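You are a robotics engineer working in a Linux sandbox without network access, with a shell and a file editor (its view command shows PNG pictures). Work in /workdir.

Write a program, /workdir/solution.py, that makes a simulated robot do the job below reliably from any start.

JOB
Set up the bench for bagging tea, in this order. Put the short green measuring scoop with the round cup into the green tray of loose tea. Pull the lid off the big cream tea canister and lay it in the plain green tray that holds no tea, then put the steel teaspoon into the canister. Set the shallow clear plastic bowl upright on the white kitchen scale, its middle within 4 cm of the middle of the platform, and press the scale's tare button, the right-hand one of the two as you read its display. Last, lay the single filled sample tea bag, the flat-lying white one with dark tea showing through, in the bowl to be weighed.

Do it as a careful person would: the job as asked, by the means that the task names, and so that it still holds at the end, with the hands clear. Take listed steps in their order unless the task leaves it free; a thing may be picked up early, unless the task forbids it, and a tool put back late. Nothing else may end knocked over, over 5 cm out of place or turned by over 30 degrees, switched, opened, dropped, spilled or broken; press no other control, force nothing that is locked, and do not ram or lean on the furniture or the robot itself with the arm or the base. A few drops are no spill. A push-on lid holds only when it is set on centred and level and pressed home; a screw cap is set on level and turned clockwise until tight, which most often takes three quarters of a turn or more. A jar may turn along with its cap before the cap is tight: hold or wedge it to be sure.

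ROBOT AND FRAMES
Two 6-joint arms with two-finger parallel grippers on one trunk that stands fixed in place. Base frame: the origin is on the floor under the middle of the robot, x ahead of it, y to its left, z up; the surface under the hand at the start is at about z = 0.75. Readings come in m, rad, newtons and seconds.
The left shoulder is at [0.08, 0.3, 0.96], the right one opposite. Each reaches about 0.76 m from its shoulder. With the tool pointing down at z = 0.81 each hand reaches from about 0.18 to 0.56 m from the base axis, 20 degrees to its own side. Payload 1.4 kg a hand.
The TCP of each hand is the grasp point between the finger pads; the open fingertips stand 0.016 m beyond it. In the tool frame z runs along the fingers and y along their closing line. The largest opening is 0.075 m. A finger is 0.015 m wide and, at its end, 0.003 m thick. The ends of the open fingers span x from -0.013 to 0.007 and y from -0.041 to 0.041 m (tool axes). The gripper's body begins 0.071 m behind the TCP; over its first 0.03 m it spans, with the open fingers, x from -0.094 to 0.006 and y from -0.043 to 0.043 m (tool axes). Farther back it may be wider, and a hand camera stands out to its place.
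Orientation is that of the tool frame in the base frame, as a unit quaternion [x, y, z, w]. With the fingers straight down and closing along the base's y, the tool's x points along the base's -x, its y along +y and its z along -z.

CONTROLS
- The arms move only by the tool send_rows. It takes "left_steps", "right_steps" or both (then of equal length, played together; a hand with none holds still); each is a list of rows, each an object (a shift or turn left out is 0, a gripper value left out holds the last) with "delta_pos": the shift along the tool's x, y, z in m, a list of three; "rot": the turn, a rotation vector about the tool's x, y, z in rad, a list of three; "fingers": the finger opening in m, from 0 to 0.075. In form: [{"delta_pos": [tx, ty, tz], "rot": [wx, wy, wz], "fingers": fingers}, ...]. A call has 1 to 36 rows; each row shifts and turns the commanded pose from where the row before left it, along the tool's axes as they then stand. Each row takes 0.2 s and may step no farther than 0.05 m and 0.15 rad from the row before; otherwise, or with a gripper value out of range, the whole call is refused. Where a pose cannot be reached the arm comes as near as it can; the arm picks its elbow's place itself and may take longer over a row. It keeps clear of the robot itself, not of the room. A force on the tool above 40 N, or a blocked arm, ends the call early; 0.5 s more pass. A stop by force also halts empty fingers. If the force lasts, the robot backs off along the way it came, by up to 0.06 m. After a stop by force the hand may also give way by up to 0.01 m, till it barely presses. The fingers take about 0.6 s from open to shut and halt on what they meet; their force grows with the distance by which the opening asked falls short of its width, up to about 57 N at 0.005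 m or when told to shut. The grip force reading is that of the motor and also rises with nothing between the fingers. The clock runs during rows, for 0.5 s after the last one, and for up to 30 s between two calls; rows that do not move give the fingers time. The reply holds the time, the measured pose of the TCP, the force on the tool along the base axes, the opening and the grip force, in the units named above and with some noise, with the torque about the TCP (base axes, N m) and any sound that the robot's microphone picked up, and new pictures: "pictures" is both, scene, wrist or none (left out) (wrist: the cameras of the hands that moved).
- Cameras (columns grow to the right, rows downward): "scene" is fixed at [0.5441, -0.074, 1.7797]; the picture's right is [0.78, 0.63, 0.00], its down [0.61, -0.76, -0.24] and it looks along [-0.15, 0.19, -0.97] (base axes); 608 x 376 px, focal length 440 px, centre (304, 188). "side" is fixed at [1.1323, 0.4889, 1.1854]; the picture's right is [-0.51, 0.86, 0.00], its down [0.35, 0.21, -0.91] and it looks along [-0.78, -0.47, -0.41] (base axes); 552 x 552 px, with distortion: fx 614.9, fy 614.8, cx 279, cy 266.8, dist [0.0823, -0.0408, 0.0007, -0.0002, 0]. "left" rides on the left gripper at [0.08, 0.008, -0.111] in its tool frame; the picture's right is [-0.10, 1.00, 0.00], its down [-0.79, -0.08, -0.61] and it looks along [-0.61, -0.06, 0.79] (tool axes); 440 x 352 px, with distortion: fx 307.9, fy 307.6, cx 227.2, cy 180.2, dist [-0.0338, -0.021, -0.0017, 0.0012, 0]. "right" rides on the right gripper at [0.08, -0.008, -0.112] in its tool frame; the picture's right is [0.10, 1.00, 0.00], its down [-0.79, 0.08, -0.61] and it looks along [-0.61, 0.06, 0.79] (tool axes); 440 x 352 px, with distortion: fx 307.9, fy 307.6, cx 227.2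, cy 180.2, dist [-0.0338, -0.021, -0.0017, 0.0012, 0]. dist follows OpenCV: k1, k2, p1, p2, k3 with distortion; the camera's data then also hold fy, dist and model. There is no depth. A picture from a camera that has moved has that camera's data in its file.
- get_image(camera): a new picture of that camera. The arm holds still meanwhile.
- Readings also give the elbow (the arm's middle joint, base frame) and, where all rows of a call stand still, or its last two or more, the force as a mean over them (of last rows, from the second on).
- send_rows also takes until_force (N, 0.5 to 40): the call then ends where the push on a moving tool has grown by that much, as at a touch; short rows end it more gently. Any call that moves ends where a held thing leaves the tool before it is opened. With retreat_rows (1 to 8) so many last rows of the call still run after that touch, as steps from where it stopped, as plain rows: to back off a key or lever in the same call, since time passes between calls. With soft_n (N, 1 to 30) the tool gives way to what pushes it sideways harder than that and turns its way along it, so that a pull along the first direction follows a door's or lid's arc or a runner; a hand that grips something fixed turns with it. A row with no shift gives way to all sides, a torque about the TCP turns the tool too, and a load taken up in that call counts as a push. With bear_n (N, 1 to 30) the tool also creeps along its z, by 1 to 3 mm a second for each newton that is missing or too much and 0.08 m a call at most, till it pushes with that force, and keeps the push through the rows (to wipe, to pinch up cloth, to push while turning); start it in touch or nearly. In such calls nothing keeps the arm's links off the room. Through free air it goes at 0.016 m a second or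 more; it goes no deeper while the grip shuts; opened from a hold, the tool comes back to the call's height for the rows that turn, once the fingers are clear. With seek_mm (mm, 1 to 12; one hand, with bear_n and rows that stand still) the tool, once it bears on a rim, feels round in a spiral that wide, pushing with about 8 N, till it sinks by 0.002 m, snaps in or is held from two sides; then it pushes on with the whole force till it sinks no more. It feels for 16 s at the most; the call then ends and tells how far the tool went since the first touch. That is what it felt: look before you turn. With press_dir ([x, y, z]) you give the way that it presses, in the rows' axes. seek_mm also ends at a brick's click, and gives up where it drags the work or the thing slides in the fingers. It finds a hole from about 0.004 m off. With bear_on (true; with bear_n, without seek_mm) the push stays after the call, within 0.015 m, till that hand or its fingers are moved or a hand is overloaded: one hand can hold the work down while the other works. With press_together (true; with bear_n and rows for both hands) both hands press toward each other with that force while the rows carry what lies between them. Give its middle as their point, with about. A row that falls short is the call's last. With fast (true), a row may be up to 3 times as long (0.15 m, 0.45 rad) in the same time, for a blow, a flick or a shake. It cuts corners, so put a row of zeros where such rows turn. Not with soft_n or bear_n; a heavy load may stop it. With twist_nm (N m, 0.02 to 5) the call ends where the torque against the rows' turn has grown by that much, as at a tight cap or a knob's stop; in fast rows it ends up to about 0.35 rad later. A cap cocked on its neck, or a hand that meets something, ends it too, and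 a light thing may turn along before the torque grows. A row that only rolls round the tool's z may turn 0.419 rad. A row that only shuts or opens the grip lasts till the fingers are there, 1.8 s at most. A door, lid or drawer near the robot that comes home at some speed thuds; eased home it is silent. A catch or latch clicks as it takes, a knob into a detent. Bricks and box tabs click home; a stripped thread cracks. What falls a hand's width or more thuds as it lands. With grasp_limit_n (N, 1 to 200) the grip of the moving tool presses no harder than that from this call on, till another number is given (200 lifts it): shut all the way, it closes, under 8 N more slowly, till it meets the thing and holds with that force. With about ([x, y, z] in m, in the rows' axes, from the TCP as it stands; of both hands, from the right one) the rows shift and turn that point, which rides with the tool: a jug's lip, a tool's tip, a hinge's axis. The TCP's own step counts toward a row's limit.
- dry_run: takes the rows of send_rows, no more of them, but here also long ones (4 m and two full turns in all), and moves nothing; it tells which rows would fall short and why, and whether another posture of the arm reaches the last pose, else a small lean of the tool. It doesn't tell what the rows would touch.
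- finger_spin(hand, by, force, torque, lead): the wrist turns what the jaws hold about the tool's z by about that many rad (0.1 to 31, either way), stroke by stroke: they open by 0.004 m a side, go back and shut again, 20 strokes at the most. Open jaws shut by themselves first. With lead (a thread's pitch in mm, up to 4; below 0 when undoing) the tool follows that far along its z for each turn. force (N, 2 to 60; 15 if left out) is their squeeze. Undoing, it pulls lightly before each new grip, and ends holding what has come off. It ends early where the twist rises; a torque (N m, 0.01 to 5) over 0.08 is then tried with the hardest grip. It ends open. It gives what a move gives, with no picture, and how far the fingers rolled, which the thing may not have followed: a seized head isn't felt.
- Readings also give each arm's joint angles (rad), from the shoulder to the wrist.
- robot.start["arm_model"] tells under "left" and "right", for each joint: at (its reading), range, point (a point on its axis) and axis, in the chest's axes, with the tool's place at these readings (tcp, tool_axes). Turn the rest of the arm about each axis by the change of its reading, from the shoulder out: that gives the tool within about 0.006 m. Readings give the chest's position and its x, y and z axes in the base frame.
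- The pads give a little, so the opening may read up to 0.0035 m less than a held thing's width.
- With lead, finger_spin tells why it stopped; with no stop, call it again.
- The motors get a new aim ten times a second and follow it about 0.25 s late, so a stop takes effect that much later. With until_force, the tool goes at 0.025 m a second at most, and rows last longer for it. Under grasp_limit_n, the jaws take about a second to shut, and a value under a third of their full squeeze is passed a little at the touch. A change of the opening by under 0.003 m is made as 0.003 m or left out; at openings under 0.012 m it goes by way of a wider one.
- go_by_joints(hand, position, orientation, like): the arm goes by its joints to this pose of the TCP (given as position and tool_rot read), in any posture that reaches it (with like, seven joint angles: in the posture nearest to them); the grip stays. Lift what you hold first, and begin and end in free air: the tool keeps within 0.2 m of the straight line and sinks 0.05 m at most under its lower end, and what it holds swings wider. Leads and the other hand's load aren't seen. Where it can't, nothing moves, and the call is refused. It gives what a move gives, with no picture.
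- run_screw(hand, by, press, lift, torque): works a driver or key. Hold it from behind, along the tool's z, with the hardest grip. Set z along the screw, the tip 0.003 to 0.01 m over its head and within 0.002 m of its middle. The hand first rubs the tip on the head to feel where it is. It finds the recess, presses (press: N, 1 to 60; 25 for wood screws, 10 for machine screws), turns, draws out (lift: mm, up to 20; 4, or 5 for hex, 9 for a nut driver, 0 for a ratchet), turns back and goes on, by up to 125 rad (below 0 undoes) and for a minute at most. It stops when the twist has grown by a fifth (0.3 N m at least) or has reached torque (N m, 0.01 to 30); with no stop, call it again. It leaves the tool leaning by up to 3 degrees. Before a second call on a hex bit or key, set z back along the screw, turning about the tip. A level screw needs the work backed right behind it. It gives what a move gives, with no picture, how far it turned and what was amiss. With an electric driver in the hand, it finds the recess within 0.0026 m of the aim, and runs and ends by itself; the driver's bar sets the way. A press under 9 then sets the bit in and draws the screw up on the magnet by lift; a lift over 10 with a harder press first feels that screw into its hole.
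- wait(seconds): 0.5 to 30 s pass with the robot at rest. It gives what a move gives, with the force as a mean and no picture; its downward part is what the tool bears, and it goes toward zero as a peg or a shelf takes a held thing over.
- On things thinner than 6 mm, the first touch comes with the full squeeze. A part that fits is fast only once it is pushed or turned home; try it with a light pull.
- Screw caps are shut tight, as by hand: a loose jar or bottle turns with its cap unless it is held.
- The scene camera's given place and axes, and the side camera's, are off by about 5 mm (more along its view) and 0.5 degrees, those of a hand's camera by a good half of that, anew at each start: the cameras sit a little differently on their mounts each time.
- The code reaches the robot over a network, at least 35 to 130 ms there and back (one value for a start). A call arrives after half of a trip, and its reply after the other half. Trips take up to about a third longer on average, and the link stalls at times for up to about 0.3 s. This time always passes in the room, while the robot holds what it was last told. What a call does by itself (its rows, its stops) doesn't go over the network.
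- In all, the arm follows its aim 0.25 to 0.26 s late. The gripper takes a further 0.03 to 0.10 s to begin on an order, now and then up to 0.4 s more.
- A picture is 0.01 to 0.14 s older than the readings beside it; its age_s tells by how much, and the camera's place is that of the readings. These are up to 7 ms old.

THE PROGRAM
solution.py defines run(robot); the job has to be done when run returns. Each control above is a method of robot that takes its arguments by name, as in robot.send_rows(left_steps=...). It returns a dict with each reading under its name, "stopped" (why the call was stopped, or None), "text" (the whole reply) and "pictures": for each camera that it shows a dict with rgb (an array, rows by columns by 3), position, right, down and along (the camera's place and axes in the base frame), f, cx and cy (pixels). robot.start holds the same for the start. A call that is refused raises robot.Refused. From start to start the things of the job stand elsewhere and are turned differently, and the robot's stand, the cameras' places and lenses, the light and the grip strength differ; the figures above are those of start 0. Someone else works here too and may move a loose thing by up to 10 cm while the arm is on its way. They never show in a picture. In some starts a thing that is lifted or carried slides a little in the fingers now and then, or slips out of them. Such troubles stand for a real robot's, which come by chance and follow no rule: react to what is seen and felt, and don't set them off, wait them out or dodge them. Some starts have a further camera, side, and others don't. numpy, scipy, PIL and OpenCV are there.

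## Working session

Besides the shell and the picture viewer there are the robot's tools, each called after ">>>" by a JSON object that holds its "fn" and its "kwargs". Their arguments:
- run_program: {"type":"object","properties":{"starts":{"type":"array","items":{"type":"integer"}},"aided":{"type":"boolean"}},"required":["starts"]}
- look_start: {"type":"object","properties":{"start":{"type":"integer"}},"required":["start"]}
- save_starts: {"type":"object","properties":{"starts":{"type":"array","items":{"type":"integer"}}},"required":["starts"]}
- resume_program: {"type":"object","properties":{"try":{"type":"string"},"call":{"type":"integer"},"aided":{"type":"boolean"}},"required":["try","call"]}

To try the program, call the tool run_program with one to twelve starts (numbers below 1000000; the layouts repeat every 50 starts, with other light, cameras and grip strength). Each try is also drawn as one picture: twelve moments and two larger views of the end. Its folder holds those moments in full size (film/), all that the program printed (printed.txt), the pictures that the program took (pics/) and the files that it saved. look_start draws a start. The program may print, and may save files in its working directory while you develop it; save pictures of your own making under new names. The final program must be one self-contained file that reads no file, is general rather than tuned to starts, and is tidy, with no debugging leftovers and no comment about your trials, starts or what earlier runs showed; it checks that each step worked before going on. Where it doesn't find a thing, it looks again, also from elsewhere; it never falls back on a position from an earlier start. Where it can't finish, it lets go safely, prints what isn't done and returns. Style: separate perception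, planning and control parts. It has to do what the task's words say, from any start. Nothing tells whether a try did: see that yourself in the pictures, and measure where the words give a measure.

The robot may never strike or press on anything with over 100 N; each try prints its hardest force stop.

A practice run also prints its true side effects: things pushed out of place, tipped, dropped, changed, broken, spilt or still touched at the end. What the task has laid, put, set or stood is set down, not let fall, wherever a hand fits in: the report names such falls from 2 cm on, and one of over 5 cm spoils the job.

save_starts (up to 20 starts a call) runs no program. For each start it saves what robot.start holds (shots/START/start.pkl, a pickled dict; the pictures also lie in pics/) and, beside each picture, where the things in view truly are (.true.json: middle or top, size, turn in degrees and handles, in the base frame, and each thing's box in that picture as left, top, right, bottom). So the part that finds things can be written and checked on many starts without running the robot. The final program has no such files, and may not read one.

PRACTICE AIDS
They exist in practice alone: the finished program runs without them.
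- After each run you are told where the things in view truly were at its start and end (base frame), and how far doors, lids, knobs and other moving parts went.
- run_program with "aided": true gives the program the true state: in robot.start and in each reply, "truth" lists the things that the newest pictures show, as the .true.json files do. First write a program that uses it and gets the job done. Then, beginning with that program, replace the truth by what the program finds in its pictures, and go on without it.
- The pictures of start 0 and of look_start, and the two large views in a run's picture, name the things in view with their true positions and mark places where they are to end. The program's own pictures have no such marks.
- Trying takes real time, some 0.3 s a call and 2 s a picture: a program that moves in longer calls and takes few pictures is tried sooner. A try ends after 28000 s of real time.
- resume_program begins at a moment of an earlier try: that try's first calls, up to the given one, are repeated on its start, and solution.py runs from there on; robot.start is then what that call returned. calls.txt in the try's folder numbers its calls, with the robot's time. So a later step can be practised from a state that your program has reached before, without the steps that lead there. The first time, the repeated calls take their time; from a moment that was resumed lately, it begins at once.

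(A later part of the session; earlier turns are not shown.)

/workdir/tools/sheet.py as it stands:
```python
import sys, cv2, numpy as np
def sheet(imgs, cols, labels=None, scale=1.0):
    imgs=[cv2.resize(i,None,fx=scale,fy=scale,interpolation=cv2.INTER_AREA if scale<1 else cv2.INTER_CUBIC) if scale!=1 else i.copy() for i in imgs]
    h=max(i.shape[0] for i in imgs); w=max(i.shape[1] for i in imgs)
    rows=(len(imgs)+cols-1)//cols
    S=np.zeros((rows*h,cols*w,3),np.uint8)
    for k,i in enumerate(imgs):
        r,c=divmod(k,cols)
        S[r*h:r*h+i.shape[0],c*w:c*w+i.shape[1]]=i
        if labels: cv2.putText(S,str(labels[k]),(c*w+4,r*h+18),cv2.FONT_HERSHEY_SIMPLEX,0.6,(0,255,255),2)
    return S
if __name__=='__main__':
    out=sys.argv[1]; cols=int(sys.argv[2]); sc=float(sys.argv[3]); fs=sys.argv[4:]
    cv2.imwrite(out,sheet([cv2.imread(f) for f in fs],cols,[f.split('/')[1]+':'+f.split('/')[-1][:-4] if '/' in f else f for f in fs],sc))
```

```bash
cd /workdir && cat src/35_plan.py; cat src/40_control.py; cat dev/harness.py dev/truth.py; cat tools/lib.py
```

```text
# ----- How to take and where to put each thing ---------------------------------------

@dataclass
class Grasps:
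    """Ways to take a thing: where the fingers meet it, the tool's axes, and how well each is liked."""
    contacts: np.ndarray
    axes: np.ndarray
    liking: np.ndarray
    seated: np.ndarray = None     # axes that would take it untilted, where the grip tilts it


@dataclass
class Rests:
    """Ways to put a thing down: the spot under its anchor, its axes, and how well each is liked."""
    spots: np.ndarray
    axes: np.ndarray
    liking: np.ndarray


@dataclass
class Handling:
    grasps: callable
    pad: np.ndarray        # the point between the fingers that meets the thing, in the tool frame
    opening: float         # on the way in and out
    squeeze: float
    widths: tuple          # the opening reads between these while the thing is held
    hover: float           # how far above the grasp the last look is taken
    body: np.ndarray       # points round the thing, in its frame
    anchor: np.ndarray = (0.0, 0.0, 0.0)


@dataclass
class Hold:
    """A pose in which a hand takes a thing, in the thing's frame, and the thing's pose in that hand."""
    local_place: np.ndarray
    local_axes: np.ndarray
    thing_place: np.ndarray
    thing_axes: np.ndarray

    def pose(self, thing):
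        return thing.point(self.local_place), turn('z', thing.yaw) @ self.local_axes

    def in_hand(self, points):
        return self.thing_place + points @ self.thing_axes.T


def rim_pinches(thing, heading, radius, height, wall_slope):
    """One finger inside a cup and one outside, on the side toward the shoulder."""
    swing, pitch, roll, lean = grid(np.radians(np.arange(-60, 61, 15)), np.radians(np.arange(18, 51, 4)),
                                    np.radians([-90, 90]), np.radians([-22, -12, -2]))
    liking = -0.25 * np.abs(swing) - np.abs(pitch - wall_slope) - 0.5 * np.abs(lean + np.radians(12))
    return Grasps(thing.place + height * UP - radius * direction(heading + swing),
                  tool_axes(heading + swing, pitch, roll, lean), liking, tool_axes(heading + swing, wall_slope, roll, lean))


def scoop_grasps(scoop, heading):
    grasps = rim_pinches(scoop, heading, 0.0215, 0.013, np.radians(18))
    from_handle = np.abs(bearing(scoop.local(grasps.contacts)))
    grasps.liking -= 3 * np.maximum(np.radians(62) - from_handle, 0)
    return grasps


def bowl_grasps(bowl, heading):
    return rim_pinches(bowl, heading, 0.072, 0.021, np.radians(22))


def knob_grasps(lid, heading):
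    swing, pitch, roll = grid(np.radians([-20, 0, 20]), np.radians(np.arange(0, 41, 5)), np.radians([-90, -45, 0, 45, 90]))
    liking = -0.25 * np.abs(swing) - 0.3 * np.abs(pitch - np.radians(15)) - 0.2 * np.abs(roll)
    return Grasps(np.tile(lid.place + KNOB_HEIGHT * UP, (len(roll), 1)), tool_axes(heading + swing, pitch, roll), liking)


def across_grasps(thing, along, tilts):
    """The fingers close across a flat thing's length, their tips on the table."""
    reverse, pitch, tilt = grid([0, np.pi], np.radians(np.arange(-20, 41, 5)), np.radians(tilts))
    axes = turn('z', thing.yaw + reverse) @ turn('x', tilt) @ tool_axes(0.0, pitch)
    liking = -0.4 * np.abs(pitch - np.radians(5)) - 1.5 * np.abs(tilt)
    return Grasps(np.tile(thing.point([along, 0, 0]), (len(pitch), 1)), axes, liking)


def spoon_grasps(spoon, heading):
    return across_grasps(spoon, -0.042, [-16, -8, 0, 8, 16])


def bag_grasps(bag, heading):
    return across_grasps(bag, -0.020, [0])


HANDLING = {
    'scoop': Handling(scoop_grasps, np.array([0, 0, 0.014]), 0.024, 15, (0.0015, 0.012), 0.05,
                      np.r_[ring(0.018, 0.0, 8), ring(SCOOP_RADIUS, SCOOP_HEIGHT, 8), [[SCOOP_HANDLE, 0, SCOOP_HEIGHT]]]),
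    'lid': Handling(knob_grasps, np.array([-0.003, 0, 0.005]), 0.046, 200, (0.012, 0.027), 0.04, ring(LID_RADIUS, 0.0, 24)),
    'spoon': Handling(spoon_grasps, np.array([0.001, 0, 0.016]), 0.026, 200, (0.003, 0.014), 0.045,
                      path([(-0.07, 0, 0.003), (0.072, 0, 0.005)], 0.01), np.array([0.07, 0, 0.005])),
    'bowl': Handling(bowl_grasps, np.array([0, 0, 0.014]), 0.030, 20, (0.002, 0.014), 0.05,
                     np.r_[ring(0.047, 0.0, 12), ring(BOWL_RADIUS, BOWL_HEIGHT, 16)]),
    'bag': Handling(bag_grasps, np.array([0.003, 0, 0.016]), OPEN, 6, (0.05, 0.0735), 0.03, frame(BAG_HALF - 0.008, 0.0, 0.02)),
}


def upright_rests(spots, spot_liking, most_tilt):
    """Any turn about z on any of the spots, tilted no more than this."""
    tilts = np.r_[[[0, 0, 0]], *(ring(tilt, count=8) for tilt in np.radians([most_tilt / 2, most_tilt]))]
    spot, yaw, tilt = grid(np.arange(len(spots)), np.radians(np.arange(0, 360, 12)), np.arange(len(tilts)))
    liking = spot_liking[spot] - 1.5 * np.linalg.norm(tilts[tilt], axis=1)
    return Rests(spots[spot], rotation(tilts[tilt]) @ turn('z', yaw), liking)


TEA_SPOTS = np.array([(x, 0, TEA_DEPTH - 0.002) for x in (-0.075, -0.06, -0.04, 0.04, 0.06, 0.075)])


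def scoop_rests(tea_tray, bare):
    """On the tea, where it is bare."""
    return upright_rests(tea_tray.point(TEA_SPOTS), 2 * (bare - bare.max()), 16)


def lid_rests(tray):
    """The lid is wider than the tray's floor, so it is laid with one edge on the floor and one against the wall."""
    along, side, nod, yaw = grid([-0.045, -0.02, 0.0, 0.02, 0.045], [-1, 1], np.radians([-12, -6, 0, 6, 12]),
                                 np.radians(np.arange(0, 360, 12)))
    axes = turn('z', tray.yaw) @ turn('y', nod) @ turn('x', side * np.radians(24)) @ turn('z', yaw)
    spots = tray.point(np.c_[along, side * 0.005, np.full(len(side), TRAY_FLOOR)])
    return Rests(spots, axes, -1.5 * np.abs(nod) - 2 * np.abs(along))


def spoon_rests(canister):
    """Its head on the tea and its handle slanting up to just inside the rim."""
    slant, toward, spin = grid(np.radians([24, 32, 40]), np.radians(np.arange(0, 360, 15)), np.radians(np.arange(0, 360, 15)))
    axes = turn('z', toward) @ turn('y', np.pi / 2 - slant) @ turn('x', spin)
    past_middle = np.maximum((CAN_HEIGHT - TEA_DEPTH) * np.tan(slant) - 0.036, 0.005)
    return Rests(canister.place + TEA_DEPTH * UP + past_middle[:, None] * direction(toward), axes,
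                 -0.5 * np.abs(slant - np.radians(32)))


def bowl_rests(scale):
    """A little behind the platform's middle, which leaves the buttons free."""
    return upright_rests(scale.point([[0.010, 0, PLATFORM_HEIGHT]]), np.zeros(1), 10)


def bag_rests(bowl):
    return upright_rests(bowl.point([[0, 0, 0.005]]), np.zeros(1), 12)


def plan_release(kinematics, handling, hold, rests, obstacles):
    """The best pose of the hand for putting down what it holds, with its merit."""
    axes = rests.axes @ hold.thing_axes.T
    origins = rests.spots - apply(rests.axes, handling.anchor)
    origins[:, 2] = rests.spots[:, 2] - (rests.axes[:, 2] @ handling.body.T).min(1)
    places = origins - apply(axes, hold.thing_place)
    value = rests.liking - 0.03 * np.linalg.norm(rotation_vector(axes @ TOOL_DOWN), axis=1)
    value += merit(kinematics, places, axes, handling.opening, obstacles, 0.09)
    best = value.argmax()
    return value[best], places[best], axes[best]


def plan_hold(kinematics, thing, rests, obstacles):
    """The best way for this arm to take the thing so that it can also put it down, with its merit."""
    handling = HANDLING[thing.kind]
    grasps = handling.grasps(thing, kinematics.heading(thing.place))
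    places = grasps.contacts - grasps.axes @ handling.pad
    values = grasps.liking + merit(kinematics, places, grasps.axes, handling.opening, obstacles, 0.08)
    seated = grasps.axes if grasps.seated is None else grasps.seated
    best, best_value = None, -np.inf
    for i in np.argsort(-values)[:40]:
        if values[i] <= best_value:
            break
        hold = Hold(thing.local(places[i]), turn('z', -thing.yaw) @ grasps.axes[i],
                    handling.pad + (thing.place - grasps.contacts[i]) @ seated[i], seated[i].T @ turn('z', thing.yaw))
        value = values[i] + plan_release(kinematics, handling, hold, rests, obstacles)[0]
        if value > best_value:
            best, best_value = hold, value
    return best_value, best


PRESSING_TIP = np.array([0.003, 0.0, 0.0155])


def plan_press(kinematics, scale, obstacles):
    """The pose, in the scale's frame, in which the shut fingers touch the tare button, with its merit."""
    button = scale.point(TARE_BUTTON)
    swing, pitch, roll = grid(np.radians(np.arange(-30, 31, 15)), np.radians(np.arange(10, 41, 5)), np.radians([-45, 0, 45]))
    axes = tool_axes(kinematics.heading(button) + swing, pitch, roll)
    places = button - axes @ PRESSING_TIP
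    values = merit(kinematics, places, axes, 0.0, obstacles, 0.08) - 0.3 * pitch - 0.2 * np.abs(swing) - 0.2 * np.abs(roll)
    best = values.argmax()
    return values[best], Hold(scale.local(places[best]), turn('z', -scale.yaw) @ axes[best], None, None)


# =====================================================================================
# Control
# =====================================================================================

class Interrupted(Exception):
    """A step went otherwise than planned and has to be begun afresh."""


class Arm:
    """Moves one arm. It keeps the pose last commanded, since the soft joints trail it."""

    MAX_ROWS = 36
    MAX_LEAD = 0.025      # how far the command may run ahead of the hand while it settles

    def __init__(self, robot, side):
        self.robot, self.side = robot, side
        self.kinematics = Kinematics(robot.start['arm_model'][side], np.array(robot.start['chest position']))
        self.read(robot.start)
        self.aim_place, self.aim_axes = self.place, self.axes

    def read(self, reply):
        self.reply = reply
        self.place = np.array(reply[f'{self.side}_position'])
        self.axes = Rotation.from_quat(reply[f'{self.side}_tool_rot']).as_matrix()
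        self.opening = reply[f'{self.side}_opening']
        self.force = np.array(reply.get(f'{self.side}_mean force', reply[f'{self.side}_contact_force']))

    def send(self, rows, **options):
        for first in range(0, len(rows), self.MAX_ROWS):
            self.read(self.robot.send_rows(**{f'{self.side}_steps': rows[first:first + self.MAX_ROWS]}, **options))
            if self.reply['stopped']:
                self.aim_place, self.aim_axes = self.place, self.axes
                raise Interrupted(f'the {self.side} arm was stopped: {self.reply["stopped"]}')

    def follow(self, places, axes, fingers=None, rest=0):
        """Commands these poses, one row each."""
        rows = []
        for next_place, next_axes in zip(places, axes):
            rows.append({'delta_pos': (self.aim_axes.T @ (next_place - self.aim_place)).tolist(),
                         'rot': rotation_vector(self.aim_axes.T @ next_axes).tolist()})
            self.aim_place, self.aim_axes = next_place, next_axes
        if fingers is not None:
            rows[0]['fingers'] = fingers
        self.send(rows + [{'delta_pos': [0.0, 0.0, 0.0]}] * rest)

    def line(self, place, axes=None, pace=0.025, **options):
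        """Commands a straight move to this pose."""
        swing = np.zeros(3) if axes is None else rotation_vector(axes @ self.aim_axes.T)
        shift = place - self.aim_place
        count = int(np.ceil(max(np.linalg.norm(shift) / pace, np.linalg.norm(swing) / 0.1, 1)))
        share = np.linspace(0, 1, count + 1)[1:, None]
        self.follow(self.aim_place + share * shift, rotation(share * swing) @ self.aim_axes, **options)

    def shift(self, vector, **options):
        self.line(self.aim_place + vector, **options)

    def reach(self, place, axes, tolerance=0.0015, tries=4, **options):
        """Moves straight until the hand itself, and not just the command, is at this pose."""
        for attempt in range(tries):
            miss, twist = place - self.place, rotation_vector(axes @ self.axes.T)
            if attempt and np.linalg.norm(miss) < tolerance and np.linalg.norm(twist) < 0.02:
                break
            lead = self.aim_place + miss - place
            lead *= min(1.0, self.MAX_LEAD / max(np.linalg.norm(lead), 1e-9))
            self.line(place + lead, rotation(twist) @ self.aim_axes if attempt else axes, **options)

    def grip(self, opening, force=200):
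        self.send([{'fingers': opening}], grasp_limit_n=force)
        return self.opening

import builtins, pickle
np.set_printoptions(precision=4,suppress=True,linewidth=200)
_out=open('out.txt','w'); LOG=[]
def dprint(*a): builtins.print(*a,file=_out,flush=True)
def snap(a,tag,cams=None):
    for cam in cams or [a.side]:
        r=a.robot.get_image(camera=cam)
        LOG.append(dict(tag=tag,cam=cam,side=a.side,pic=r['pictures'][cam],p=a.place.copy(),R=a.axes.copy(),opening=a.opening,q=a.reply[a.side+'_joint angles'],truth=r.get('truth')))
def save(): pickle.dump(LOG,open('log.pkl','wb'))
def true_things(T):
    """the truth list as Things"""
    if isinstance(T,list): T={t['name']:t for t in T}
    out={}
    def foot(n,z=None):
        t=T[n]; c=np.array(t.get('centre',t.get('top')),float); c[2]=t['foot_top_z'][0] if z is None else z; return c
    Y=lambda n,o=0: wrap(np.radians(T[n]['yaw']+o))
    if 'tea tray' in T:
        out['tea tray']=Thing('tea tray',foot('tea tray'),Y('tea tray',90))
    if 'spare tray' in T: out['plain tray']=Thing('plain tray',foot('spare tray',0.75),Y('spare tray',90))
    if 'measuring scoop' in T:
        y=Y('measuring scoop'); out['scoop']=Thing('scoop',foot('measuring scoop')-0.0118*direction(y),y)
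    if 'stock canister' in T: out['canister']=Thing('canister',foot('stock canister'))
    if 'lid' in T: out['lid']=Thing('lid',foot('lid'))
    if 'teaspoon' in T: out['spoon']=Thing('spoon',foot('teaspoon'),Y('teaspoon'))
    if 'weighing bowl' in T: out['bowl']=Thing('bowl',foot('weighing bowl'))
    if 'scale platform' in T:
        p=foot('scale platform',0.75); y=np.radians(-15)
        if 'tare button' in T: y=bearing(p-T['tare button']['centre'])-np.arctan2(0.0105,0.09)
        out['scale']=Thing('scale',p,y)
    if 'sample tea bag' in T: out['bag']=Thing('bag',foot('sample tea bag',0.75),Y('sample tea bag',90))
    if 'pink basket' in T: out['basket']=Thing('basket',foot('pink basket'),Y('pink basket',90))
    elif 'tea tray' in T: out['basket']=Thing('basket',foot('tea tray')+[-0.055,-0.332,0],np.radians(-1))
    return out
import pickle, json, sys, os, glob, time, numpy as np, cv2
sys.path.insert(0,'/workdir/tools')
from sheet import sheet
np.set_printoptions(precision=3,suppress=True,linewidth=200)
for _f in sorted(glob.glob('/workdir/src/*.py')): exec(compile(open(_f).read(),_f,'exec'))
def load(s):
    d=pickle.load(open(f'/workdir/shots/{s}/start.pkl','rb'))
    T={}
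    for c in ('scene','side','left','right'):
        for t in json.load(open(f'/workdir/shots/{s}/pics/000_{c}.true.json'))['things']: T.setdefault(t['name'],t)
    return d,T
exec(open('/workdir/dev/truth.py').read())
def draw(view,things,s=1.5):
    im=view.rgb[:,:,::-1].copy(); im[view.clear<0.5]=im[view.clear<0.5]//2+np.array([60,0,0],np.uint8)
    im=cv2.resize(im,None,fx=s,fy=s,interpolation=cv2.INTER_CUBIC)
    for t in things:
        for o in LOOKS[t.kind].outlines:
            uv=view.project(t.point(o.points))
            if o.solid: uv=cv2.convexHull(uv.astype(np.float32))[:,0]
            for u in uv:
                if abs(u).max()<3000: cv2.circle(im,tuple(np.round((u+.5)*s-.5).astype(int)),1,(255,255,0),-1)
    return im
```

```bash
cd /workdir && cat dev/e5.py; cat tools/t_plan.py tools/t_search.py tools/t_wrist.py tools/logsheet.py tools/sheet.py; ls runs runs/005_start1
```

```text
def run(robot):
    try: run2(robot)
    finally: save()
def arc(a,p,O,**kw):
    k=a.kinematics; q0=k.inverse(a.aim_place,a.aim_axes)[0]; q1=k.inverse(p,O)[0]
    P,A=k.forward(q0+np.linspace(0,1,50)[:,None]*(q1-q0))
    n=int(max(np.linalg.norm(np.diff(P,axis=0),axis=1).max()*49/0.04,np.linalg.norm(rotation_vector(A[1:]@np.swapaxes(A[:-1],1,2)),axis=1).max()*49/0.13))+1
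    a.follow(*k.forward(q0+np.linspace(0,1,n+1)[1:,None]*(q1-q0)),**kw)
def run2(robot):
    R=np.radians; L=Arm(robot,'left'); Rt=Arm(robot,'right')
    L.shift(0.1*UP); Rt.shift(0.1*UP)
    snap(L,'calib'); snap(Rt,'calib')
    parkL=(np.array([0.22,0.50,1.0]),tool_axes(R(50),R(5))); parkR=(np.array([0.24,-0.34,1.0]),tool_axes(R(-10),R(5)))
    arc(L,*parkL); arc(Rt,*parkR); snap(L,'parked',['scene'])
    W=true_things(LOG[-1]['truth']+robot.start['truth'])
    def visit(a,g,O,hs,tag):
        dprint(tag,a.kinematics.room(g,O))
        for i,h in enumerate(hs):
            if i==0:
                if a.aim_place[2]<0.96: a.shift(UP*(0.96-a.aim_place[2]))
                arc(a,np.r_[g[:2],max(0.96,g[2]+h)],O)
            a.reach(g+h*UP,O,tries=2); snap(a,f'{tag}{int(h*1000)}')
    def pitch_for(a,p,f,lo):
        for pi in range(lo,60,2):
            if min(a.kinematics.room(p,f(R(pi))),a.kinematics.room(p+0.15*UP,f(R(pi))))>0.2: return f(R(pi))
    s=W['scoop']; h=L.kinematics.heading(s.place); tip=s.place+0.014*UP-0.022*direction(h)
    O=pitch_for(L,tip,lambda p:tool_axes(h,p,R(-90),R(-12)),20); visit(L,tip-0.014*O[:,2],O,[0.10,0.05],'scoop')
    O=pitch_for(L,tip,lambda p:tool_axes(h,p,R(-90),R(-30)),20); visit(L,tip-0.014*O[:,2]+[0.01,0.04,0],O,[0.13],'scoopT')
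    k=W['canister'].place+0.125*UP; O=tool_axes(L.kinematics.heading(k),R(30)); visit(L,k,O,[0.08,0.035],'lid')
    t=W['plain tray'].place+0.05*UP; O=pitch_for(L,t,lambda p:tool_axes(R(10),p),20); visit(L,t-[0.04,0,0],O,[0.16],'tray')
    sp=W['spoon']; a=L if abs(sp.yaw)<0.3 else Rt
    O=tool_axes(sp.yaw+(np.pi if sp.yaw<-0.3 else 0),R(15 if sp.yaw<-0.3 else 30)); g=sp.point([-0.042,0,0.002])-O@[0,0,FINGER_TIP]
    if a is Rt: L.shift(0.05*UP); arc(L,*parkL)
    visit(a,g,O,[0.10,0.04],'spoon')
    if a is L: L.shift(0.15*UP); arc(L,*parkL)
    b=W['bowl']; h=Rt.kinematics.heading(b.place); tip=b.place+0.022*UP-0.07*direction(h)
    O=pitch_for(Rt,tip,lambda p:tool_axes(h,p,R(-90),R(-10)),22); visit(Rt,tip-0.014*O[:,2],O,[0.11,0.055],'bowl')
    t=W['scale'].point(TARE_BUTTON); O=tool_axes(R(5),R(26)); visit(Rt,t-0.016*O[:,2],O,[0.11,0.05,0.02],'scale')
    t=W['bag'].point([-0.015,0,0.002]); O=tool_axes(0,R(15)); visit(Rt,t-0.016*O[:,2],O,[0.10,0.05,0.025],'bag')
    Rt.shift(0.1*UP)
from lib import *
def desc(k,p,A):
    q=k.inverse(p,A)[0]; return 'pit%3.0f lat%3.0f roll%4.0f rm%.2f'%(np.degrees(np.pi-q[1:4].sum()),np.degrees(q[4]-np.pi/2),np.degrees(q[5]),k.room(p,A))
def world(s):
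    d,T=load(s); W=true_things(T); W['clutter']=Thing('clutter',W['plain tray'].point([0.03,0.0765+0.025+0.15,0]),W['plain tray'].yaw)
    return W,{a:Kinematics(d['arm_model'][a],np.array(d['chest position'])) for a in('left','right')}
def one(s,which):
    W,K=world(s)
    for kind in('scoop','lid','spoon','bowl','tare','bag'):
        if kind=='lid': W['canister']=Thing('open canister',W['canister'].place); W['lid'].place[2]=0.836
        if kind=='tare': W['bowl']=Thing('bowl',W['scale'].point([0.01,0,0.032]))
        obs=[t for n,t in W.items() if n!=kind and (n!='lid' or kind!='scoop') and not(kind=='tare' and n=='scale')]; t0=time.time()
        if kind in which:
          if kind=='tare':
            v,a,h=max(((lambda r:(r[0],a,r[1]))(plan_press(k,W['scale'],obs)) for a,k in K.items()),key=lambda r:r[0]); p,A=h.pose(W['scale'])
            print(s,kind,a[0],'%.2f'%v,desc(K[a],p,A),'cl%.0f'%(1000*clearance(K[a],p,A,0,obs)))
          else:
            rests={'scoop':lambda:scoop_rests(W['tea tray'],np.array([1,1,1,.5,.5,.5])),'lid':lambda:lid_rests(W['plain tray']),'spoon':lambda:spoon_rests(W['canister']),'bowl':lambda:bowl_rests(W['scale']),'bag':lambda:bag_rests(W['bowl'])}[kind]()
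            v,a,h=max(((lambda r:(r[0],a,r[1]))(plan_hold(k,W[kind],rests,obs)) for a,k in K.items()),key=lambda r:r[0])
            if h is None: print(s,kind,'NONE',W[kind]); continue
            H=HANDLING[kind]; p,A=h.pose(W[kind]); v2,p2,A2=plan_release(K[a],H,h,rests,obs)
            print(s,kind,a[0],'%.2f'%v,'y%4.0f'%np.degrees(W[kind].yaw),desc(K[a],p,A),'cl%.0f'%(1000*clearance(K[a],p,A,H.opening,obs)),'|',desc(K[a],p2,A2),'cl%.0f'%(1000*clearance(K[a],p2,A2,H.opening,obs)),'tilt%.0f'%np.degrees(np.arccos(min(1,(A2@h.thing_axes)[2,2]))),'%.1fs'%(time.time()-t0))
        if kind in('scoop','lid','spoon'): del W[kind]
if __name__=='__main__':
    for s in eval(sys.argv[1]): one(s,sys.argv[2].split(','))
from lib import *
def armpts(d,side):
    k=Kinematics(d['arm_model'][side],np.array(d['chest position'])); q=np.array(d[side+'_joint angles'])[k.MOVING]
    e,pj,c,_=k.chain(q); p,R=k.forward(q)
    return [(np.array([k.base,e]),0.06),(np.array([e,pj]),0.055),(np.array([pj,c]),0.07),(hand_spheres(0.075)[:,:3]@R.T+p,0.025)]
if __name__=='__main__':
  cam=sys.argv[1]; kinds=sys.argv[2].split(',') if len(sys.argv)>2 else [k for k in LOOKS if k!='lid']
  res={k:[] for k in kinds}; tm={k:0 for k in kinds}
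  for s in range(40):
    d,T=load(s); W=true_things(T); v=View(d['pictures'][cam])
    for side in('left','right'):
        for pts,m in armpts(d,side): v.hide(pts,m)
    for k in kinds:
        t0=time.time(); L=LOOKS[k]; th,sc=search(v,k,np.array([0.28,-0.5]),np.array([0.85,0.5]),L.foot); tm[k]+=time.time()-t0
        x0=np.r_[th.place,th.yaw]
        x,P,seen,sup=fit(v,L.outlines,lambda p,x:Thing(k,x[:3],x[3]).point(p),x0,x0,np.diag(np.array([.01,.01,.0005,.1])**2),(4,3,2,2))
        tv=sample(v.clear,v.project(W[k].point(np.concatenate([p.points for p in L.patches])))[None]).mean()
        e=np.linalg.norm((x[:2]-W[k].place[:2])); ey=abs(wrap((x[3]-W[k].yaw)*2*np.pi/L.period)*L.period/2/np.pi) if L.period else 0
        res[k].append((s,e,np.degrees(ey),sc,seen,sup,tv))
  for k,r in res.items():
    r=np.array(r); good=(r[:,1]<0.035)&(r[:,2]<15); g=r[good]
    print(f'{k}: t {tm[k]/40:.2f} good {good.sum()} err {np.median(g[:,1])*1000:.0f}/{g[:,1].max()*1000:.0f} yaw {np.median(g[:,2]):.1f}/{g[:,2].max():.1f} score',np.percentile(g[:,3],[0,10,50]).round(2),'sup',np.percentile(g[:,5],[0,10,50]).round(2))
    print('    bad:',' '.join(f'{int(b[0])}({b[1]*1000:.0f}mm {b[2]:.0f}° sc{b[3]:.2f} sup{b[5]:.2f} vis{b[6]:.1f})' if b[6]>0.6 else f'[{b[3]:.2f},{b[5]:.2f},{b[4]:.1f}]' for b in r[~good]))
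from lib import *
KIND={'scoop':'scoop','lid':'canister','spoon':'spoon','bowl':'bowl','scale':'scale','bag':'bag'}
for k in LOOKS: LOOKS[k].sure=0
I=[];lab=[]
for s in (3,5,8,21):
    L=pickle.load(open(f'runs/007_start{s}/log.pkl','rb')); d,T=load(s); W=true_things(T)
    K={a:Kinematics(d['arm_model'][a],np.array(d['chest position'])) for a in('left','right')}; C={a:HandCamera() for a in K}
    sv=View(L[2]['pic']); B={k:sight(sv,Thing(k,np.array([0.56,0,0.754 if k=='scoop' else 0.75])),(0.28,0.5)).thing for k in list(KIND.values())+['plain tray']}
    for l in L:
        W.update({k:v for k,v in true_things(l['truth']).items() if k in('scoop',)})
        k=KIND.get(l['tag'].rstrip('0123456789'))
        if l['tag']=='calib' and l['side']=='left': k='plain tray'
        if not k: continue
        a=l['side']; U=l['R']@turn('z',-K[a].sense*K[a].inverse(l['p'],l['R'])[0][5]); t0=time.time()
        v=C[a].view(l['pic'],l['p'],l['R'],U,l['opening']); g=sight(v,B[k],0.12,True)
        if g.quality>0.45: C[a].learn(g,U); B[k]=g.thing
        print(s,a[0],f"{l['tag']:9s} q{g.quality:.2f} d",np.round((W[k].place-g.thing.place)*1000).astype(int),'yaw %.1f'%np.degrees(wrap(2*(W[k].yaw-g.thing.yaw))/2),'eps',np.degrees(C[a].wrist_error).round(1),'mount',(C[a].mount*1000).round(1),'%.1fs'%(time.time()-t0))
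        if s==3 or g.quality<0.6: I.append(draw(v.twisted(g.twist),[g.thing],1)); lab.append(f"{s} {l['tag']} {g.quality:.2f}")
cv2.imwrite('view/a.png',sheet(I,4,lab,1))
import sys,pickle,cv2
sys.path.insert(0,'/workdir/tools')
from sheet import sheet
L=pickle.load(open(sys.argv[1]+'/log.pkl','rb')); cols=int(sys.argv[2]); sc=float(sys.argv[3]); cams=sys.argv[4].split(',')
I=[(i,l) for i,l in enumerate(L) if l['cam'] in cams]
if len(sys.argv)>5: I=[x for x in I if any(t in x[1]['tag'] for t in sys.argv[5].split(','))]
cv2.imwrite('/workdir/view/a.png',sheet([l['pic']['rgb'][:,:,::-1].copy() for i,l in I],cols,[f"{i} {l['tag']}" for i,l in I],sc))
import sys, cv2, numpy as np
def sheet(imgs, cols, labels=None, scale=1.0):
    imgs=[cv2.resize(i,None,fx=scale,fy=scale,interpolation=cv2.INTER_AREA if scale<1 else cv2.INTER_CUBIC) if scale!=1 else i.copy() for i in imgs]
    h=max(i.shape[0] for i in imgs); w=max(i.shape[1] for i in imgs)
    rows=(len(imgs)+cols-1)//cols
    S=np.zeros((rows*h,cols*w,3),np.uint8)
    for k,i in enumerate(imgs):
        r,c=divmod(k,cols)
        S[r*h:r*h+i.shape[0],c*w:c*w+i.shape[1]]=i
        if labels: cv2.putText(S,str(labels[k]),(c*w+4,r*h+18),cv2.FONT_HERSHEY_SIMPLEX,0.6,(0,255,255),2)
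    return S
if __name__=='__main__':
    out=sys.argv[1]; cols=int(sys.argv[2]); sc=float(sys.argv[3]); fs=sys.argv[4:]
    cv2.imwrite(out,sheet([cv2.imread(f) for f in fs],cols,[f.split('/')[1]+':'+f.split('/')[-1][:-4] if '/' in f else f for f in fs],sc))
runs:
003_start0
004_start1
005_start1
006_start1
006_start2
007_start21
007_start3
007_start5
007_start8

runs/005_start1:
calls.txt
film
film.png
log.pkl
out.txt
pics
printed.txt
solution.py
```

View /workdir/start0/pics/000_scene.png

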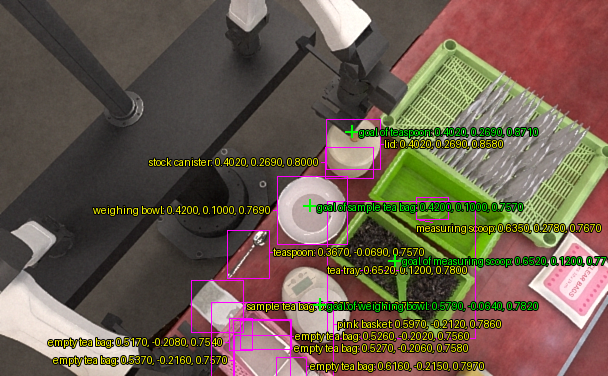

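View /workdir/start0/pics/000_side.png

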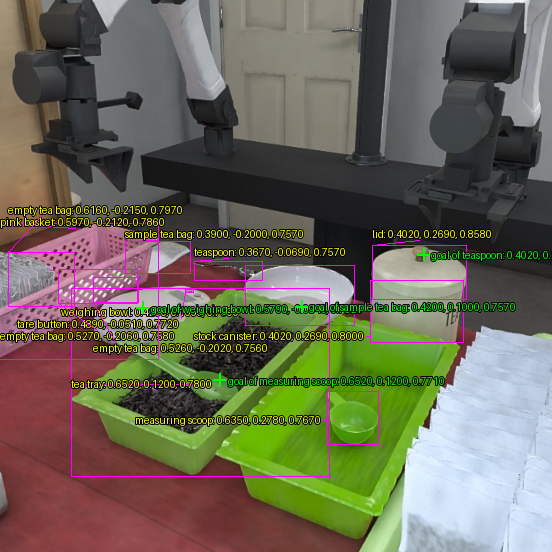

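```bash
cd /workdir && python3 tools/logsheet.py runs/005_start1 5 0.7 left,right && cat runs/005_start1/out.txt | head -80
```

```text
[[0.47, 0.27, 0.859], -89.0, 0]
closed left p [0.4723 0.2713 0.8756] err mm [10.8  0.3 16.8] deg [-0.2 -3.2 -0.1] f [0.8 0.6 2.1] open 0.0198 50.3 t 75.7
[[0.459, 0.271, 0.904], -90.0, 3]
down left p [0.6705 0.2853 0.8401] err mm [-74.6 -18.5  35.5] deg [-1.2 -5.7 -3.1] f [0.7 0.1 4.7] open 0.02 50.5 t 86.5
[0.28, -0.28, 4.75] [[0.669, 0.278, 0.823], -69.0, 9]
down left p [0.6726 0.2854 0.8363] err mm [-72.5 -18.4  39.7] deg [-1.3 -6.5 -3.2] f [0.8 0.2 4.8] open 0.02 49.9 t 87.7
[0.54, -0.38, 5.07] [[0.671, 0.277, 0.819], -70.0, 11]
down left p [0.6708 0.2875 0.8243] err mm [-74.3 -16.3  35.7] deg [-1.  -5.8 -2.9] f [-2.3  0.2  4.3] open 0.0192 49.9 t 88.9
[-1.59, 0.19, 3.76] [[0.669, 0.277, 0.807], -69.0, 25]
down left p [0.6714 0.2894 0.8223] err mm [-73.7 -14.4  41.7] deg [-0.9 -6.1 -2.8] f [0.7 1.1 4.8] open 0.0192 49.9 t 90.0
[1.58, 0.37, 5.08] [[0.67, 0.28, 0.804], -69.0, 25]
down left p [0.6753 0.2888 0.8205] err mm [-69.8 -15.   47.9] deg [-0.8 -7.  -2.8] f [-0.1  0.6  6.1] open 0.0192 50.4 t 91.2
[-0.38, 0.57, 6.49] [[0.675, 0.28, 0.803], -69.0, 26]
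down left p [0.6772 0.2901 0.8156] err mm [-67.9 -13.7  51. ] deg [ 0.1 -7.3 -2.9] f [-2.8 -0.5  5.9] open 0.0192 49.8 t 92.3
[-2.34, 0.04, 6.64] [[0.676, 0.282, 0.798], -70.0, 23]
down left p [0.6821 0.2917 0.8143] err mm [-63.  -12.1  57.7] deg [ 0.8 -8.4 -2.8] f [-1.8 -0.6  8.1] open 0.0192 49.8 t 93.5
[-1.95, -0.48, 8.01] [[0.682, 0.283, 0.798], -71.0, 23]
down left p [0.6865 0.292  0.8138] err mm [-58.6 -11.8  65.2] deg [ 1.2 -9.7 -2.8] f [-1.6  0.3  8.6] open 0.0192 49.6 t 94.7
[-0.89, -0.66, 9.41] [[0.687, 0.284, 0.797], -71.0, 23]
[[0.691, 0.275, 0.796], -73.0, 21]
[[0.66, 0.275, 0.797], -76.0, 22]
[[ 0.7487 -0.5863  0.3094]
 [-0.6531 -0.572   0.4963]
 [-0.114  -0.5736 -0.8112]]
at right p [0.4178 0.0452 0.7837] err mm [ 1.5 -1.9  3.4] deg [-0.1 -0.3  0.2] f [-2.1 -4.5  3.2] open 0.0304 0.0 t 131.8
[[0.471, 0.104, 0.769], -89.0, 0]
closed right p [0.4171 0.0466 0.7824] err mm [ 0.8 -0.5  2.1] deg [ 0.1 -0.2  0.2] f [-0.5 -1.9  2. ] open 0.0052 20.6 t 134.5
[[0.471, 0.093, 0.78], -96.0, 13]
lifted right p [0.4148 0.0428 0.8596] err mm [ -1.5  -4.3 -10.7] deg [-0.8  0.8  0.2] f [ 1.5  0.4 -3.2] open 0.0052 20.8 t 135.6
[[0.468, 0.089, 0.855], -96.0, 12]
down right p [ 0.5743 -0.0953  0.8376] err mm [0.1 0.8 5.9] deg [ 0.1 -0.3  0.2] f [-0.8  0.4  2. ] open 0.0052 20.8 t 143.0
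[-0.49, 0.13, 2.52] [[0.639, -0.063, 0.837], -118.0, 13]
down right p [ 0.5736 -0.0956  0.8288] err mm [-0.6  0.5  5.1] deg [-0.  -0.1  0.1] f [-0.5 -0.2  2.4] open 0.0052 20.9 t 144.2
[-1.09, -0.03, 2.09] [[0.639, -0.064, 0.828], -118.0, 13]
down right p [ 0.5737 -0.095   0.8216] err mm [-0.5  1.1  5.9] deg [-0.1 -0.1  0.2] f [ 0.1 -0.4  0.9] open 0.0052 20.8 t 145.3
[-0.01, 0.11, 1.73] [[0.639, -0.064, 0.821], -118.0, 13]
down right p [ 0.574  -0.0949  0.8126] err mm [-0.2  1.2  4.9] deg [-0.1 -0.1  0.2] f [ 0.6 -0.3  1.3] open 0.0052 20.9 t 146.5
[-0.01, -0.05, 1.81] [[0.639, -0.064, 0.812], -118.0, 13]
down right p [ 0.5778 -0.0935  0.8102] err mm [ 3.6  2.6 10.5] deg [ 0.4 -1.2  0.2] f [-0.8 -0.4  2.7] open 0.0052 21.2 t 147.7
[-0.13, -0.06, 3.16] [[0.643, -0.062, 0.812], -118.0, 15]
down right p [ 0.5811 -0.0921  0.8094] err mm [ 6.9  4.  17.7] deg [ 0.9 -2.2  0.1] f [-0.9 -0.3  2.9] open 0.0049 21.1 t 148.8
[-0.12, -0.08, 4.45] [[0.647, -0.061, 0.813], -118.0, 16]
[[0.647, -0.057, 0.801], -117.0, 0]
[[0.636, -0.062, 0.801], -117.0, 0]
down right p [ 0.5316 -0.0533  0.7995] err mm [ 1.3 -0.1  6.2] deg [ 0.3 -0.5  0.4] f [-0.4 -1.3  1.9] open 0.0 26.0 t 160.3
[-1.49, -1.15, 2.7] [[0.539, -0.051, 0.772], -0.0] [[0.545, -0.031, 0.772], -0.0] []
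down right p [ 0.5329 -0.0529  0.7935] err mm [2.6 0.3 8.2] deg [ 0.3 -0.6  0.3] f [ 0.1 -0.5  1.1] open 0.0 25.5 t 161.5
[-0.7, -0.79, 2.53] [[0.539, -0.051, 0.772], -0.0] [[0.545, -0.031, 0.772], -0.0] []
down right p [ 0.5333 -0.0528  0.7926] err mm [ 3.   0.4 15.3] deg [ 0.3 -0.7  0.3] f [0.1 0.3 5.6] open 0.0 25.7 t 162.7
[0.47, 0.57, 6.15] [[0.539, -0.051, 0.772], -0.0] [[0.545, -0.031, 0.772], -0.0] []
down right p [ 0.5334 -0.0525  0.7917] err mm [ 3.1  0.7 22.4] deg [ 0.3 -0.8  0.4] f [-0.6 -0.8  8.9] open 0.0 25.4 t 163.8
[-1.31, -0.74, 8.97] [[0.539, -0.051, 0.772], -0.0] [[0.545, -0.031, 0.772], -0.0] []
down right p [ 0.5343 -0.0523  0.7914] err mm [ 4.   0.9 30.1] deg [ 0.3 -0.9  0.2] f [-1.4 -1.1  9.6] open 0.0 25.5 t 165.0
[-1.38, -0.73, 11.22] [[0.539, -0.051, 0.772], -0.0] [[0.545, -0.031, 0.772], -0.0] []
down right p [ 0.5347 -0.0519  0.7905] err mm [ 4.4  1.3 37.2] deg [ 0.2 -1.2  0.3] f [-4.  -1.2 14.2] open 0.0 25.6 t 166.2
[-4.32, -1.93, 13.07] [[0.539, -0.051, 0.772], 0.0] [[0.545, -0.031, 0.772], -0.0] []
down right p [ 0.5339 -0.0521  0.7889] err mm [ 3.6  1.1 43.6] deg [ 0.  -1.1  0.3] f [-3.6 -1.2 15. ] open 0.0 26.1 t 167.3
[-4.24, -1.78, 16.19] [[0.538, -0.05, 0.771], -0.0] [[0.544, -0.03, 0.771], -0.0] []
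```

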